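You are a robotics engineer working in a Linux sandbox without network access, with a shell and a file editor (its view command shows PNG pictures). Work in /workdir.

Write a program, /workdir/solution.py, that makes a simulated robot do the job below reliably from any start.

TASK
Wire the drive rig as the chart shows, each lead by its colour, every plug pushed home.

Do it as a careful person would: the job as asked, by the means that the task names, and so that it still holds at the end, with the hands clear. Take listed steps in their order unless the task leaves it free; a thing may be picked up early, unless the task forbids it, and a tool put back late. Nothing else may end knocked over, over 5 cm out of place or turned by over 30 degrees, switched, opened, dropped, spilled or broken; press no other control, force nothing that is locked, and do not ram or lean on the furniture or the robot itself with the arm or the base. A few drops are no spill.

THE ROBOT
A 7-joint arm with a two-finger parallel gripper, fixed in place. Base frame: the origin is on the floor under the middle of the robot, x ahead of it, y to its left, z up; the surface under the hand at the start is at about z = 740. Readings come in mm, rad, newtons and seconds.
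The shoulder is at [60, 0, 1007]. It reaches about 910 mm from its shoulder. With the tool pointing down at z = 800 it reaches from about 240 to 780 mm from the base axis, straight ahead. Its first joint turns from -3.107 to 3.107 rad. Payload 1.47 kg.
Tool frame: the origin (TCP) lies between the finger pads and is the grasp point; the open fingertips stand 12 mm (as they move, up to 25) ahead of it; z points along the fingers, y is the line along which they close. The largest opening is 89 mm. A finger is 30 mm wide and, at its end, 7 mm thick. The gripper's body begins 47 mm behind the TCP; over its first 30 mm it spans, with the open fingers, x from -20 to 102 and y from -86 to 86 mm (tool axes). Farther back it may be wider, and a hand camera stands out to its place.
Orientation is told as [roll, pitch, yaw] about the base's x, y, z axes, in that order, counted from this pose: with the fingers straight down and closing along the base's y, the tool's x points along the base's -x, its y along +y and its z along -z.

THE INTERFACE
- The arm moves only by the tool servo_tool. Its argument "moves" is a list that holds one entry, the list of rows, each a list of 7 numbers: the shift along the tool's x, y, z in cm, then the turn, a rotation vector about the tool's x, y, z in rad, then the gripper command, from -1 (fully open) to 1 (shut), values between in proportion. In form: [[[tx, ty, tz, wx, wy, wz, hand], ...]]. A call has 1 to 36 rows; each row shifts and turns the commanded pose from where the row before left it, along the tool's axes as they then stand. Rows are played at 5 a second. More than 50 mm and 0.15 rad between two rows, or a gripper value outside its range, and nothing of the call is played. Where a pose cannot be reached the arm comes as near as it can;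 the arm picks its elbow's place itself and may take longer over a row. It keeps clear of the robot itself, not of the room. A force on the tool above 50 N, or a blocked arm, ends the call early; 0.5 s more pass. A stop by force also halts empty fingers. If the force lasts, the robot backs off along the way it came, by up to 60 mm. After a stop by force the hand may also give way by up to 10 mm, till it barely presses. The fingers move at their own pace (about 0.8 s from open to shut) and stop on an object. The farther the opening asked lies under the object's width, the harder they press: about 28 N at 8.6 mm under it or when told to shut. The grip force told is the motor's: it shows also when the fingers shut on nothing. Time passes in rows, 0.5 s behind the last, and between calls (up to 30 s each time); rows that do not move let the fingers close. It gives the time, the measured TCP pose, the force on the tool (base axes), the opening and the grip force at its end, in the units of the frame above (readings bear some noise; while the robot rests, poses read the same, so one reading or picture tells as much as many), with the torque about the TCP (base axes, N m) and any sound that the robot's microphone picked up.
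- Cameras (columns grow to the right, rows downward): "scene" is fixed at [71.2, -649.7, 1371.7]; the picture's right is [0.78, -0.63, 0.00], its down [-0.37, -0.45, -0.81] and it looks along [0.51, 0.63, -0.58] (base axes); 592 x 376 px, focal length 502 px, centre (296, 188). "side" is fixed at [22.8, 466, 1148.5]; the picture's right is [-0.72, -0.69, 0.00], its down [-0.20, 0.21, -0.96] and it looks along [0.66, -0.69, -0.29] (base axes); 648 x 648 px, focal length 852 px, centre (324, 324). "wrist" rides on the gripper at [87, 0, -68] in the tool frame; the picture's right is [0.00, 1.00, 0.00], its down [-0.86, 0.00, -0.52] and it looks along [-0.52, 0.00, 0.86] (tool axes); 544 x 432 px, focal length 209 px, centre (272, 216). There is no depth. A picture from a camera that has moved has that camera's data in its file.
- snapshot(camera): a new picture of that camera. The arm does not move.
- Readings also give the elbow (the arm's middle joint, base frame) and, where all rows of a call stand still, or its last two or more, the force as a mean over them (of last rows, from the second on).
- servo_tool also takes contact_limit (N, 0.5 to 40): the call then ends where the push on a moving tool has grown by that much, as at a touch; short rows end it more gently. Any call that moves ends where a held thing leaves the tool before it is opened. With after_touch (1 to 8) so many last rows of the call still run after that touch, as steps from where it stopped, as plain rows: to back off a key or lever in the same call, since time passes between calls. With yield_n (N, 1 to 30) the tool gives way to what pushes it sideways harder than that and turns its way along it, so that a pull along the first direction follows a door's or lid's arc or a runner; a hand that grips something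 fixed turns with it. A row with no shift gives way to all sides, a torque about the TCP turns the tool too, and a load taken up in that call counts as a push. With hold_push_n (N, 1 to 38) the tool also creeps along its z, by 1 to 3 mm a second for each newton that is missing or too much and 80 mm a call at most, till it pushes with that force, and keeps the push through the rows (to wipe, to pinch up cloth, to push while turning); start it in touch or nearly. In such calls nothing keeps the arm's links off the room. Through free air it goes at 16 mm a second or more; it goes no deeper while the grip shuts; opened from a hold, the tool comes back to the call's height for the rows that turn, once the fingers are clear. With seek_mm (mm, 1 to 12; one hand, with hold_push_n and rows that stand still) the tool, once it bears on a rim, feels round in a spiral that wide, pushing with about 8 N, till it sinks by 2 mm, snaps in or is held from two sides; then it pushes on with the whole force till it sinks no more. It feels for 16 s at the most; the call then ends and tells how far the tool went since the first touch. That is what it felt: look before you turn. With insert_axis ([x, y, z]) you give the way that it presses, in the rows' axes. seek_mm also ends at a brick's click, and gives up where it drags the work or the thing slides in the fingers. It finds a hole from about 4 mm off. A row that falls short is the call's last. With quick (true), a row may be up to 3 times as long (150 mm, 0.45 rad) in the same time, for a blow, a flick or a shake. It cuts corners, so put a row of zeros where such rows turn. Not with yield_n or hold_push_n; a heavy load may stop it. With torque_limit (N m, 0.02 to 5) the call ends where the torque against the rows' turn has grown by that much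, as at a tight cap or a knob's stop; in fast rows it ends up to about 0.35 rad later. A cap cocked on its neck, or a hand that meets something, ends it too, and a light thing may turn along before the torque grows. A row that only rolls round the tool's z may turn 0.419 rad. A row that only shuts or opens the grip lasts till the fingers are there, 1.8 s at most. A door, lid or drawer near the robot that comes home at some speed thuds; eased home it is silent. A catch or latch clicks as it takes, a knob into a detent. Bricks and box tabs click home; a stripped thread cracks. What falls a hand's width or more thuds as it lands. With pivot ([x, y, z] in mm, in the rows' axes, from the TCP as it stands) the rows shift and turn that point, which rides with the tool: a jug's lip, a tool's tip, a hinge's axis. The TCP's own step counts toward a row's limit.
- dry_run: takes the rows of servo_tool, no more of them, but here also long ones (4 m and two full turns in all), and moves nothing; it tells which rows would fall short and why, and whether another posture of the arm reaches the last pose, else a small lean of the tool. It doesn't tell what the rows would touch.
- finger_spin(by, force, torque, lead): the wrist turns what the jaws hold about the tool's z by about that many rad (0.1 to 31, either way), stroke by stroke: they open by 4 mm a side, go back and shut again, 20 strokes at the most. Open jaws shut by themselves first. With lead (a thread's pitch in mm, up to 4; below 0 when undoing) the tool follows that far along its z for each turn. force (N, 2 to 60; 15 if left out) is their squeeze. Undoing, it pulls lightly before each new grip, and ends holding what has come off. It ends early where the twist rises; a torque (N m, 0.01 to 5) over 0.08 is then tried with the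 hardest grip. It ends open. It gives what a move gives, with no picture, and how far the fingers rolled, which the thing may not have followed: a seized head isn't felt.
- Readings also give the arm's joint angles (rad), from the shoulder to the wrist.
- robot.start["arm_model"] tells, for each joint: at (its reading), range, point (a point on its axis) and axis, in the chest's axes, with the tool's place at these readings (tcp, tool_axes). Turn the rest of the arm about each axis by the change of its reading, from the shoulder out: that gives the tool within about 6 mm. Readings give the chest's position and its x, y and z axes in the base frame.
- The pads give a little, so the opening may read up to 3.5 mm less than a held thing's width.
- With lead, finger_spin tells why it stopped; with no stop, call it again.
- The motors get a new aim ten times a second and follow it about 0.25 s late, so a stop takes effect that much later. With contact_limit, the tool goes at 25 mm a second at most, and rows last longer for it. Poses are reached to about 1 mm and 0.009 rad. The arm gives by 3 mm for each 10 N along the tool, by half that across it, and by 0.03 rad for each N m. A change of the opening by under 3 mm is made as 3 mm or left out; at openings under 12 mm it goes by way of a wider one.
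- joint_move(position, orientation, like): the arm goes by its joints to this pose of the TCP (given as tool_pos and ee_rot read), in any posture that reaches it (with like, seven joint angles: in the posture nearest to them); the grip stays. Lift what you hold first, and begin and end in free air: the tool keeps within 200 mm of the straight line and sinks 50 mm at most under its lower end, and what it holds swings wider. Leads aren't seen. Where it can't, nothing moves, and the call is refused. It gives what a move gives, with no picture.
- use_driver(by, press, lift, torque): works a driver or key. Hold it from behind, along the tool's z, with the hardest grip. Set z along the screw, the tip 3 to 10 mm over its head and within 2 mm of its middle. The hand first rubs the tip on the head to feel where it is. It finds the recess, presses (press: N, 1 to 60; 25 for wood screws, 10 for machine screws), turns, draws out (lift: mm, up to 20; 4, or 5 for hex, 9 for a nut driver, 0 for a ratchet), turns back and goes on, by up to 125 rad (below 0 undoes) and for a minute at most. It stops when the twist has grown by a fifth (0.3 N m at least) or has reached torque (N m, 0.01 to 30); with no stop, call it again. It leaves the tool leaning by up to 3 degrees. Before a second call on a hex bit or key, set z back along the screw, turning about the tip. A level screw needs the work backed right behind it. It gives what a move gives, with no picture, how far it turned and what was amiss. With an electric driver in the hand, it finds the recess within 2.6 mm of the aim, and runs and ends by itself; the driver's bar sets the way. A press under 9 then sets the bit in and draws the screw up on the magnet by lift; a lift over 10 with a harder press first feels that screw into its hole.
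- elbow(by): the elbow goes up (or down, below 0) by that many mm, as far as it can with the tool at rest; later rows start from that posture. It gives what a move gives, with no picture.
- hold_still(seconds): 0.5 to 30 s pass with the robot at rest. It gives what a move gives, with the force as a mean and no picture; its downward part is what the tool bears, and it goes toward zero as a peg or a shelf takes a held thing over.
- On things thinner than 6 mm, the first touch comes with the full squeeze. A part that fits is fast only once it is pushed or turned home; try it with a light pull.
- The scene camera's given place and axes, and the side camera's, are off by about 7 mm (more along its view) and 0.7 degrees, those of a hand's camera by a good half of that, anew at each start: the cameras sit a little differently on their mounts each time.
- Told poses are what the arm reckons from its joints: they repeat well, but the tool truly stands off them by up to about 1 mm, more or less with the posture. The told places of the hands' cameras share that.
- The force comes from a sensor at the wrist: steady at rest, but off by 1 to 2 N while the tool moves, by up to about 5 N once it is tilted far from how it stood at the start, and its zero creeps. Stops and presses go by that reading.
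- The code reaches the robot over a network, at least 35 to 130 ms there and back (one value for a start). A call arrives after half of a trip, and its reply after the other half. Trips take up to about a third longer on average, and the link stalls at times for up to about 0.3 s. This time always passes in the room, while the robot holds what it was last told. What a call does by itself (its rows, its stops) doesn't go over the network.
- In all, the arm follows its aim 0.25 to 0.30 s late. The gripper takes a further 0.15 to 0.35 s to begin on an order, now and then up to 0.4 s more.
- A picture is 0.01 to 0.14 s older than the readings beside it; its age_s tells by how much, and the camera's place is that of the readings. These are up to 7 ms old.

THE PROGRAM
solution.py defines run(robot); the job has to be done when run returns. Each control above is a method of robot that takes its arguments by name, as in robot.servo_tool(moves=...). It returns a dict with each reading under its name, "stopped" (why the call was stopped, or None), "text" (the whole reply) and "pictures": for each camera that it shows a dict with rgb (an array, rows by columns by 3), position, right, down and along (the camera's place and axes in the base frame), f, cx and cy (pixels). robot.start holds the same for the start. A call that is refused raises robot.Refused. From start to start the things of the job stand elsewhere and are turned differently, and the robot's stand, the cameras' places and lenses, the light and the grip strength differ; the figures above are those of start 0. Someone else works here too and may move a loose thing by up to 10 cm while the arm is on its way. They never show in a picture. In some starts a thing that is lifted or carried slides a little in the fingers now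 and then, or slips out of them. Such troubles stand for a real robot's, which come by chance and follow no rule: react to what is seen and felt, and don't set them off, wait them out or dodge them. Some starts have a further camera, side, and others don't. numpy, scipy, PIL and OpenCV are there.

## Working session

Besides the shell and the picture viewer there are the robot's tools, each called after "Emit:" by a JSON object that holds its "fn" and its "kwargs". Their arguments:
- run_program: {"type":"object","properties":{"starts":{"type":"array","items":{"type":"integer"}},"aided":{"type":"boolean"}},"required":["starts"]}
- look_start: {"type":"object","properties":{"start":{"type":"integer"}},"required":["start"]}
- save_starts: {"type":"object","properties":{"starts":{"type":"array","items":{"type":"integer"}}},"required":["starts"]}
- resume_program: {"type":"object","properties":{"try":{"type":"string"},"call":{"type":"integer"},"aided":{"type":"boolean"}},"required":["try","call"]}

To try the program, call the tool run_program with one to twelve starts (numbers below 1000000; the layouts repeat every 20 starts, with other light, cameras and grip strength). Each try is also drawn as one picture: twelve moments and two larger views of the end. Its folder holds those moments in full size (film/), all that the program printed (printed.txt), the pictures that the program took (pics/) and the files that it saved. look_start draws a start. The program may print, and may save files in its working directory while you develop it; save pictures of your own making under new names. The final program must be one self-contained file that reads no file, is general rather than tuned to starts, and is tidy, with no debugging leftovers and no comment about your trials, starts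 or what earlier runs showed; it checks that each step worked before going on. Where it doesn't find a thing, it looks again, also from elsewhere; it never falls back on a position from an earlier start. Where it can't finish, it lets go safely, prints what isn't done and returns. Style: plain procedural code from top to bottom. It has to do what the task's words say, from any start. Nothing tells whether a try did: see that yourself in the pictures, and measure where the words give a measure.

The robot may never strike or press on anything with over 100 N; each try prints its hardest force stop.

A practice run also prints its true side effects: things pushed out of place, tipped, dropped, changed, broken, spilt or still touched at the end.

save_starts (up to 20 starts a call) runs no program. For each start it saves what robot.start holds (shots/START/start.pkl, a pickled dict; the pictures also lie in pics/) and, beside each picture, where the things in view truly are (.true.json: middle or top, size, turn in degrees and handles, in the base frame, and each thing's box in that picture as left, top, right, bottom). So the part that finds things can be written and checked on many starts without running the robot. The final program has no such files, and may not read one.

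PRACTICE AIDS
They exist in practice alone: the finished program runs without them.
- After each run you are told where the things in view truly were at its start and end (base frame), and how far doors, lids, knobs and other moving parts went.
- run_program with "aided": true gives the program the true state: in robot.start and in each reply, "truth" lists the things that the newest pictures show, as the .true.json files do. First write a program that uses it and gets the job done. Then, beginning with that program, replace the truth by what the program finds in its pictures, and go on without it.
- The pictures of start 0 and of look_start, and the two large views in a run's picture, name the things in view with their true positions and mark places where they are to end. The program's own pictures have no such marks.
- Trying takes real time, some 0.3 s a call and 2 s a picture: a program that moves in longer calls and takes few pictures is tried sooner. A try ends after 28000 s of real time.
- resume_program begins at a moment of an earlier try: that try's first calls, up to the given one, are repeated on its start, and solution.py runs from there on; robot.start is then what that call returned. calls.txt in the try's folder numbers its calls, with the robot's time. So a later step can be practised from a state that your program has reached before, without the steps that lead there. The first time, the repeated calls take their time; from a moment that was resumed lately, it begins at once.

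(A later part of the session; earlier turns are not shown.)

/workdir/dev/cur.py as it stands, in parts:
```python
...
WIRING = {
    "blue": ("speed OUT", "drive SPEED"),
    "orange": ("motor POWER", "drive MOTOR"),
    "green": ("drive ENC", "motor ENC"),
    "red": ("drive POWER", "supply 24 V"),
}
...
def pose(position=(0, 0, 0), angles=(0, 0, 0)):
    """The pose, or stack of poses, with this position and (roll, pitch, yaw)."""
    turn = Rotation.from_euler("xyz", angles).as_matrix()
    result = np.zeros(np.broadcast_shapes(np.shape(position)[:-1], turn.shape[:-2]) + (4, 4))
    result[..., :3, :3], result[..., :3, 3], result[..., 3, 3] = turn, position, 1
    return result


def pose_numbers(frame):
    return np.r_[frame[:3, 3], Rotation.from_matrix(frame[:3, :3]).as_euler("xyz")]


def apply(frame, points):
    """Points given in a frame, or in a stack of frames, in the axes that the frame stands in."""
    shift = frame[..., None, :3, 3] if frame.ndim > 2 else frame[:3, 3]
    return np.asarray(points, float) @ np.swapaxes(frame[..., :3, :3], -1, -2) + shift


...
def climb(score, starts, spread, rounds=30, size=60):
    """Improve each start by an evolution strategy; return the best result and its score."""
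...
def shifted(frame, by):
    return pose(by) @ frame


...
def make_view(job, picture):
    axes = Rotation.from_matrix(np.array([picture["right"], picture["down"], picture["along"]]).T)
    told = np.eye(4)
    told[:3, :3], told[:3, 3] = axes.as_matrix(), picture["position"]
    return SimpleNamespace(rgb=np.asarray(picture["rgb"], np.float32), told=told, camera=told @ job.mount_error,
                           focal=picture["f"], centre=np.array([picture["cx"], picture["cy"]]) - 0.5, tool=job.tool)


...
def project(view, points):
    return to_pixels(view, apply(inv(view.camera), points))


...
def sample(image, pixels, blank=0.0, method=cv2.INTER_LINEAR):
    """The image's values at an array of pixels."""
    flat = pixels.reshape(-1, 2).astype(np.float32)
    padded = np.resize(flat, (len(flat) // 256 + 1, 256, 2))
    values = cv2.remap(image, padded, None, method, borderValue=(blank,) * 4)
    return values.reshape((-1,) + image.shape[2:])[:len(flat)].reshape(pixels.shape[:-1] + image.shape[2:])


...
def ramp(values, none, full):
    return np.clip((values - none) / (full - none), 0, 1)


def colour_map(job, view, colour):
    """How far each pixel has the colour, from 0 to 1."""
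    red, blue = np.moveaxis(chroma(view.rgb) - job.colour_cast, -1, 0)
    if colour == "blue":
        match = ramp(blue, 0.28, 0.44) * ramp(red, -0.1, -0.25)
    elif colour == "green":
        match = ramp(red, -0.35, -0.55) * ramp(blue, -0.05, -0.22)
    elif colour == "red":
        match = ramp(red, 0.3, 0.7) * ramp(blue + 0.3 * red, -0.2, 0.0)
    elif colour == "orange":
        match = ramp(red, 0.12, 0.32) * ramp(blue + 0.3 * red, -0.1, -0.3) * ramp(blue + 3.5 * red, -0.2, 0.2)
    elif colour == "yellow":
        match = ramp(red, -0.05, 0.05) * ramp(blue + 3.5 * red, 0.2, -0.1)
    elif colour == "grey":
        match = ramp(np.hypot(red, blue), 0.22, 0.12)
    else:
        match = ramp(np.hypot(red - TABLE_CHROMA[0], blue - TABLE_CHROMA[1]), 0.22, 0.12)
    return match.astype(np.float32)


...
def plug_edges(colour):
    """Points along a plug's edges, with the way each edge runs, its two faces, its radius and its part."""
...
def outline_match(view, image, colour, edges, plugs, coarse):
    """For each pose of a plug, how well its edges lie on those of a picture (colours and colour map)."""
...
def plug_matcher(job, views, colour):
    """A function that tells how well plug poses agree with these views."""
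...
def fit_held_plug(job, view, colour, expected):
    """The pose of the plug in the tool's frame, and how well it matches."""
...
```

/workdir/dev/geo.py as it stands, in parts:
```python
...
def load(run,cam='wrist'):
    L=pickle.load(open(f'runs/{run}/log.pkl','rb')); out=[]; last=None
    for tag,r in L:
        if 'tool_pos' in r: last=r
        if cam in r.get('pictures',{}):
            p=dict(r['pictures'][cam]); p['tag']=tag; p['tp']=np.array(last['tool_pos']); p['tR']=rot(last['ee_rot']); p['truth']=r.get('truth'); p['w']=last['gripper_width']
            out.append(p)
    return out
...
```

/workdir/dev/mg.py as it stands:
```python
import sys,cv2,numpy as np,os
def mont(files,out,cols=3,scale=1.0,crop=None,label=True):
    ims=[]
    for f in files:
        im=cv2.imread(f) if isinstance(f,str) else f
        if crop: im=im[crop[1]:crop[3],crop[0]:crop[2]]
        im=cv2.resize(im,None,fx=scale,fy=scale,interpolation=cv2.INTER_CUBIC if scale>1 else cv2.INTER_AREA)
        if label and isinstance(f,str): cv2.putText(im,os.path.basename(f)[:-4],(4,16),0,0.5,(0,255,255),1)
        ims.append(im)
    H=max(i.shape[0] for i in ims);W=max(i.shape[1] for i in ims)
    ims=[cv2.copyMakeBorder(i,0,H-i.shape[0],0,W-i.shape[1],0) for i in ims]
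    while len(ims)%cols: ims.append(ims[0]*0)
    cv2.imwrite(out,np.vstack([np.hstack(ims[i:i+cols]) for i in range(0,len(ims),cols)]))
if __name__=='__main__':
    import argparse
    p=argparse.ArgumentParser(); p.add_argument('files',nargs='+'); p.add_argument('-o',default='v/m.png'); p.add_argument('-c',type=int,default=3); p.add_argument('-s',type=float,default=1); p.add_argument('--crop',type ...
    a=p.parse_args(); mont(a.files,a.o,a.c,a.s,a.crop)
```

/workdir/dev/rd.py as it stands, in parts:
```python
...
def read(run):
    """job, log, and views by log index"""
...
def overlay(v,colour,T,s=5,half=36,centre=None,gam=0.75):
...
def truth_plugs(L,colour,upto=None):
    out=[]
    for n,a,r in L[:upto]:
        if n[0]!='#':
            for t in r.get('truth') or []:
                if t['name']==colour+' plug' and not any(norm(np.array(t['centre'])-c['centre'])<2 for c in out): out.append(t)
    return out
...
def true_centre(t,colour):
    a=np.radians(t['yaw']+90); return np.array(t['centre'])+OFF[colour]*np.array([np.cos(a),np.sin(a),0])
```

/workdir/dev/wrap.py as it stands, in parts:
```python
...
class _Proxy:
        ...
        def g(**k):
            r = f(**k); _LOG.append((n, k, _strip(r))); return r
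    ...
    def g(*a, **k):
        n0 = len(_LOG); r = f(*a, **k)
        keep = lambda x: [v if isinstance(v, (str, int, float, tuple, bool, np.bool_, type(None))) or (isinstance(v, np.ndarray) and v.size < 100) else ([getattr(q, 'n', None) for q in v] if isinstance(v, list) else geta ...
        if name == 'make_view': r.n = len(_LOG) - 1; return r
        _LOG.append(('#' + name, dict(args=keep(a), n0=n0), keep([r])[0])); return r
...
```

View /workdir/v/m.png

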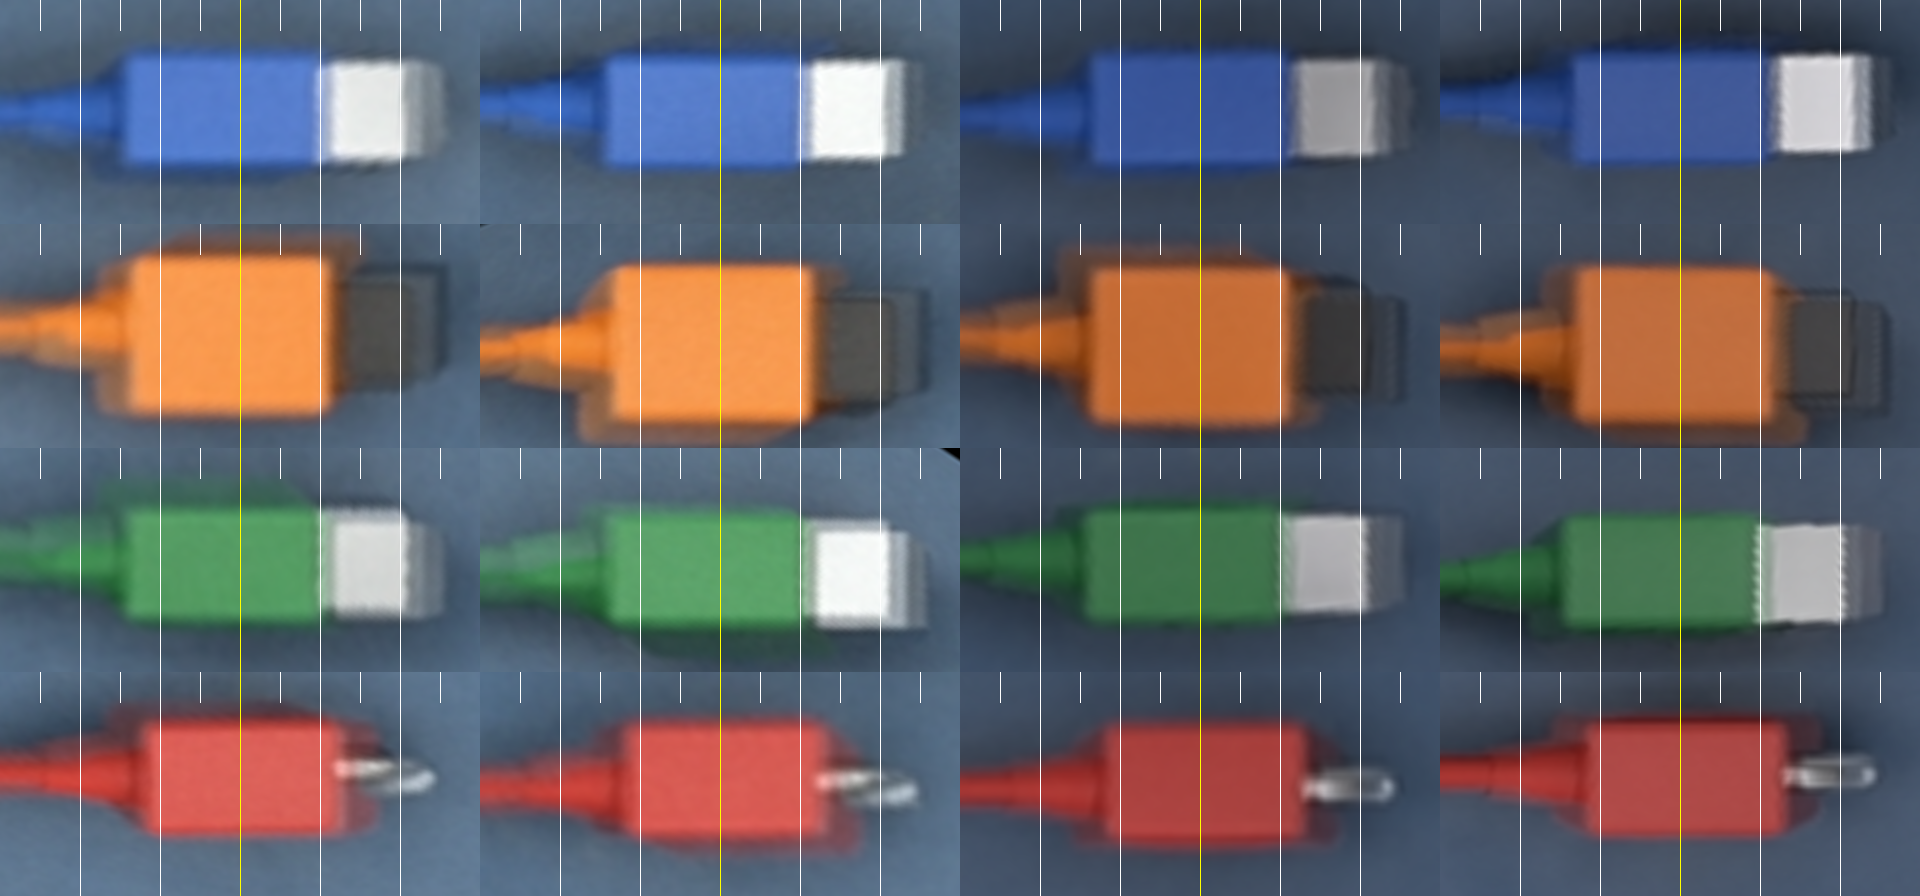

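View /workdir/v/m2.png

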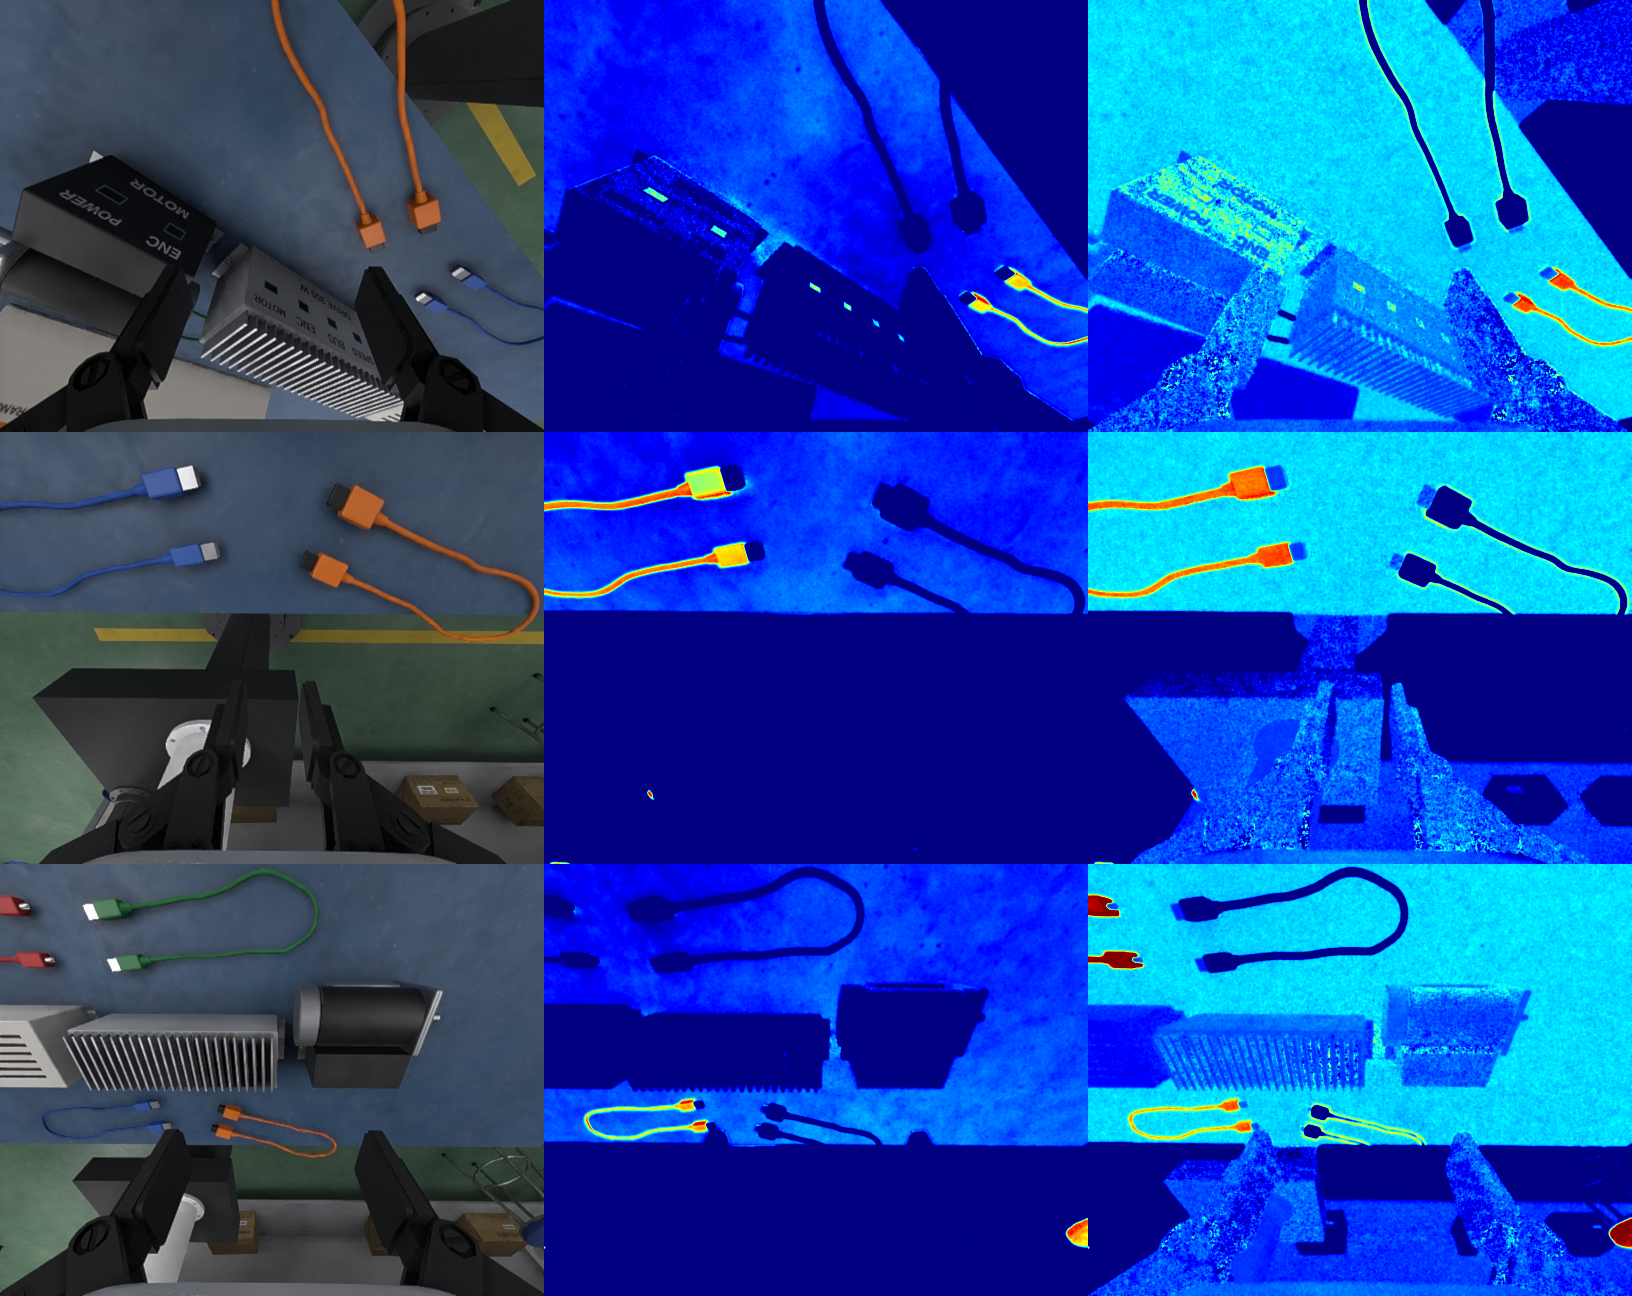

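```bash
cd /workdir; python3 - <<'E'
s=open('src/c_pic.py').read()
s=s.replace("match = ramp(blue, 0.28, 0.44) * ramp(red, -0.1, -0.25)","match = ramp(blue + 0.6 * red, 0.12, 0.22) * ramp(red, -0.08, -0.18)")
open('src/c_pic.py','w').write(s)
E
cat > dev/mk.sh <<'E'
cd /workdir; cat src/a_head.py src/b_move.py src/c_pic.py src/d_rig.py src/e_plug.py dev/x_survey.py > dev/cur.py
E
sh dev/mk.sh
cat > dev/t4.py <<'E'
import sys,time; sys.path.insert(0,'dev')
from rd import *
import cur,geo
c0=np.array([0.92,-3.65,5.46,0.0002,-0.0042,0.0085])
data={c:[] for c in WIRING}
for run in ['007_start0','007_start1','007_start2']:
    job,L,V=read(run); V=list(V.values()); job.plugged=set()
    for k,col in enumerate(WIRING):
        for t in truth_plugs(L,col):
            data[col].append((job,V[9+2*k:11+2*k],np.r_[true_centre(t,col),np.radians(t['yaw']+90)]))
job0,_,_=read('007_start0'); job0.mount_error=pose(c0[:3],c0[3:])
P=geo.load('002_start0'); VV=[make_view(job0,p) for p in P]
L=pickle.load(open('runs/007_start0/log.pkl','rb'))[0]
for col,idx in (('orange',[8,9,10]),('blue',[11,12]),('red',[13])):
    for t in truth_plugs(L,col): data[col].append((job0,[VV[i] for i in idx],np.r_[true_centre(t,col),np.radians(t['yaw']+90)]))
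for col in WIRING:
    D=[]
    for job,vs,x in data[col]:
        m=plug_matcher(job,vs,col)
        f=lambda n:m(pose(n[:,:3],n[:,3:]*[0,0,1]))
        b,s=climb(f,[x],(1,1,.7,.03),15,40); 
        if s>0.8: D.append((vs,[np.dstack([v.rgb/np.median(v.rgb),colour_map(job,v,col)]) for v in vs],b))
    print(col,'z',np.round([d[2][2] for d in D],1))
    def tot():
        e=plug_edges(col); r=np.random.default_rng(0).normal(size=(40,4))*[.2,.2,.2,0.005]
        return np.mean([np.mean([outline_match(v,im,col,e,pose(b[:3]+r[:,:3],(b[3:]+r[:,3:])*[0,0,1]),False) for v,im in zip(vs,ims)],0).max() for vs,ims,b in D])
    for name,tab in (('body',cur.BODY),('nose',cur.NOSE)):
        for i in range(3):
            base=tab[col]; o=[]
            for d in (-2,-1.5,-1,-.5,0,.5,1,1.5,2):
                q=list(base); q[i]+=d; tab[col]=tuple(q); o.append(tot())
            tab[col]=base; print('  ',name,i,base[i],((np.array(o)-o[4])*1000).round().astype(int))
E
python3 dev/t4.py
```

```text
blue z [749.9 747.3 749.4 749.1 749.  749.4 748.1 747.4]
   body 0 25 [-55 -32 -14  -2   0  -9 -21  33   9]
   body 1 15 [-164  -75  -20    0    0  -14    1  -38  -92]
   body 2 14 [-33   0   4   4   0  -6 -14 -24 -10]
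   nose 0 12 [-41 -25  -7   0   0  38  29  16   2]
   nose 1 12 [-32 -13  -4   0   0  24  12  -7 -28]
   nose 2 8 [ 4  4  3  2  0 -4  5  0 -5]
orange z [747.8 747.7 746.4 746.7 747.6 747.6 747.3 747.6]
   body 0 25 [-108  -70  -37  -12    0   -6  -33   -9  -61]
   body 1 20 [ -69  -43  -28   26    0  -52 -121 -217 -342]
   body 2 14 [ -4  28  24  15   0 -19 -40 -65 -65]
   nose 0 11 [-49 -47 -43 -21   0   5   5  42  37]
   nose 1 14 [-36  -6   1   3   0  -9 -18 -29 -16]
   nose 2 7 [-17  -4  -1   0   0  -2  -6 -10  -5]
green z [748.7 748.6 745.9 748.3 748.5 748.2]
   body 0 25 [-28  -8   3   8   0 -14 -34   2 -31]
   body 1 15 [  -9    1    6    5    0  -12    0  -44 -113]
   body 2 14 [-10  13   9   5   0  -7 -15 -22  -7]
   nose 0 12 [-53 -44 -30  -9   0  41  41  41  32]
   nose 1 12 [-31 -15  -4  -1   0  22  10  -5 -16]
   nose 2 8 [-2  0  0  1  0 -2  7  4  1]
red z [746.5 747.3 747.3 746.2 747.6 747.5 749.7 748.5]
   body 0 25 [-56 -32 -16  -5   0  -2 -12  58  40]
   body 1 15 [ -66  -28   -9   -1    0  -12    6  -43 -124]
   body 2 14 [-34   1   1   2   0  -2  -5 -11  17]
   nose 0 11 [0 0 0 0 0 0 0 0 0]
   nose 1 5.5 [0 0 0 0 0 0 0 0 0]
   nose 2 5.5 [0 0 0 0 0 0 0 0 0]
```

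```bash
cd /workdir; sed -i 's/^NOSE = .*/NOSE = {"blue": (13, 12, 8), "green": (13, 12, 8), "orange": (12, 14, 7), "red": (10, 5.5, 5.5)}/' src/a_head.py; sh dev/mk.sh
cat > dev/t5.py <<'E'
import sys,time; sys.path.insert(0,'dev')
from rd import *
import cur,geo
c0=np.array([0.92,-3.65,5.46,0.0002,-0.0042,0.0085])
job,_,_=read('007_start0'); job.mount_error=pose(c0[:3],c0[3:])
def views(run):
    out=[]
    for p in geo.load(run):
        v=make_view(job,p); v.tool=np.eye(4); v.tool[:3,:3]=p['tR']; v.tool[:3,3]=p['tp']; out.append(v)
    return out
A=views('005_start0');B=views('006_start0');C=views('002_start0')
exp=pose((5,0,18.5),(np.pi,0,0)); ims=[]
for v,col in ((A[2],'blue'),(A[3],'blue'),(A[4],'blue'),(B[5],'green'),(B[6],'green'),(B[2],'red'),(B[3],'red')):
    t=time.time(); H,m=fit_held_plug(job,v,col,exp); n=pose_numbers(H@pose((0,0,0),(np.pi,0,0))); print(col,n[:3].round(1),np.degrees(n[3:]).round(1),round(m,2),round(time.time()-t,1))
    ims.append(overlay(v,col,v.tool@H,6,40,apply(v.tool@H,[6,0,0])))
for v,col,c,yaw in ((C[12],'blue',(466,-117),-77),(C[10],'orange',(505,-247),113),(C[11],'blue',(466,-117),-77)):
    m=plug_matcher(job,[v],col); b,s=climb(lambda n:m(pose(np.c_[n[:,:2],n[:,0]*0+747],n[:,2:]*[0,0,1])),[[*c,np.radians(yaw)]],(2,2,.03)); T=pose((*b[:2],747),(0,0,b[2])); print(b,s)
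    ims.append(overlay(v,col,T,6,40,apply(T,[10,0,0]))); 
    if col=='blue': ims.append(overlay(v,col,shifted(T,(0,0,-200)),6,40,apply(T,[10,0,0])))
mont(ims,'v/m.png',4)
E
python3 dev/t5.py
```

```text
blue [ 5.5  0.6 18.9] [-11.4 -26.4   0.5] 0.82 1.1
blue [ 6.3  1.1 18.6] [-6.2 -4.4 -0.7] 0.8 1.1
blue [ 4.7  0.7 18.6] [-9.  -5.4  0.3] 0.7 1.0
green [ 5.   0.3 18.9] [-3.7 -5.4 -0.3] 0.44 1.1
green [ 3.  -0.1 24.3] [-7.4  9.3 -0.6] 0.45 1.1
red [ 4.4 -0.3 27.4] [ 12.7 -16.6  -0.9] 0.88 0.8
red [ 4.2 -0.1 27.6] [13.1 -4.7 -1. ] 0.87 0.8
[ 464.615 -113.627   -1.342] 0.8209679057307179
[ 505.12  -248.912    1.978] 0.9597739656570583
[ 465.552 -114.757   -1.37 ] 0.8594625542508909
```

View /workdir/v/m.png

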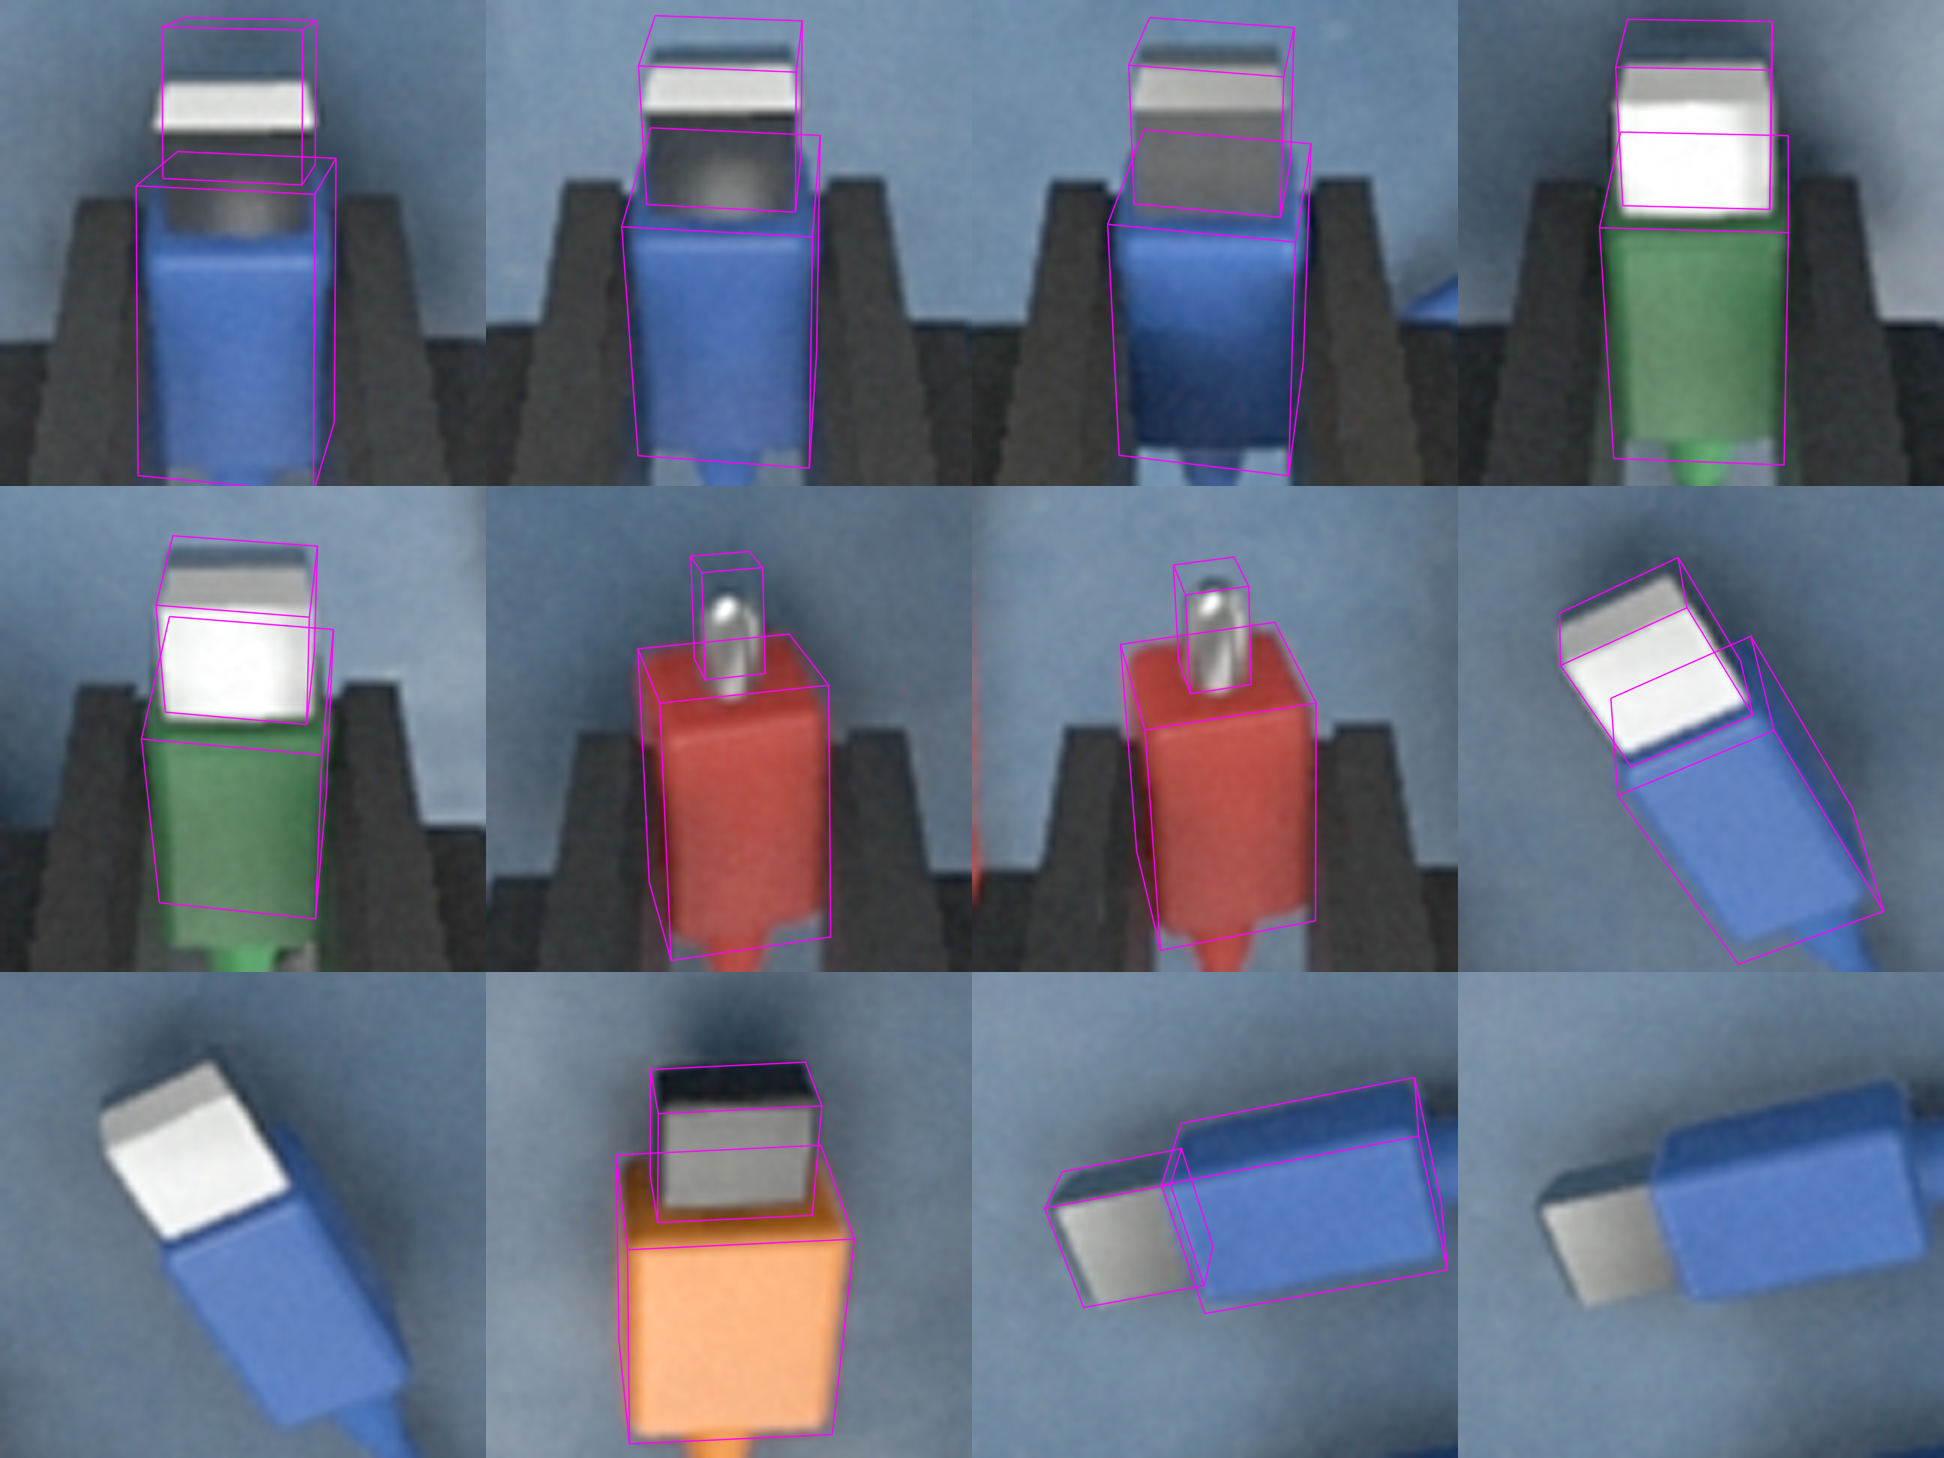

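```bash
cd /workdir; cat > dev/t6.py <<'E'
import sys,time; sys.path.insert(0,'dev')
from rd import *
import cur,geo
c0=np.array([0.92,-3.65,5.46,0.0002,-0.0042,0.0085])
job,_,_=read('007_start0'); job.mount_error=pose(c0[:3],c0[3:])
def views(run):
    out=[]
    for p in geo.load(run):
        v=make_view(job,p); v.tool=np.eye(4); v.tool[:3,:3]=p['tR']; v.tool[:3,3]=p['tp']; out.append(v)
    return out
A=views('005_start0');B=views('006_start0');C=views('002_start0')
# epipolar-plane picture: colour along the plug's mid plane for each view; edges cross at the true (x,z)
out=[]
for vs,c,yaw,y in (([A[1],A[2],C[11],C[12]],(466,-117),-77,3.5),([B[4],B[5]],(728,-227),56,3.5),([C[8],C[9],C[10]],(505,-247),113,3.5),([B[1],B[2],C[13]],(678,-95),255,0)):
    T=pose((*c,747),(0,0,np.radians(yaw)))
    xs=np.arange(-20,30,.0625); zs=np.arange(11,-11,-.0625)
    im=np.zeros((len(zs),len(xs),3))
    for k,v in enumerate(vs):
        P=np.stack(np.meshgrid(xs,[0],zs,indexing='ij'),-1)[:,0].transpose(1,0,2)
        I=np.mean([sample(v.rgb,project(v,apply(T,P+[0,yy,0])),0,cv2.INTER_CUBIC) for yy in ((-y,y) if y else (0,))],0)
        I=cv2.GaussianBlur(I,(0,0),2); g=norm(np.dstack([cv2.Sobel(I,-1,1,0),cv2.Sobel(I,-1,0,1)]),axis=-1); g=g/(g+12)
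        im+=g[...,None]**2*np.array([(0,0,400),(0,400,0),(400,0,0),(150,150,150)][k])
    im=np.uint8(im.clip(0,255))
    for x in range(-20,30,5): cv2.line(im,((x+20)*16,0),((x+20)*16,400),(90,90,90) if x else (0,255,255),1)
    for z in (-7,-4,0,4,7): cv2.line(im,(0,(11-z)*16),(800,(11-z)*16),(90,90,90),1)
    out.append(im)
mont(out,'v/m.png',2)
E
python3 dev/t6.py
```

```text
(no output)
```

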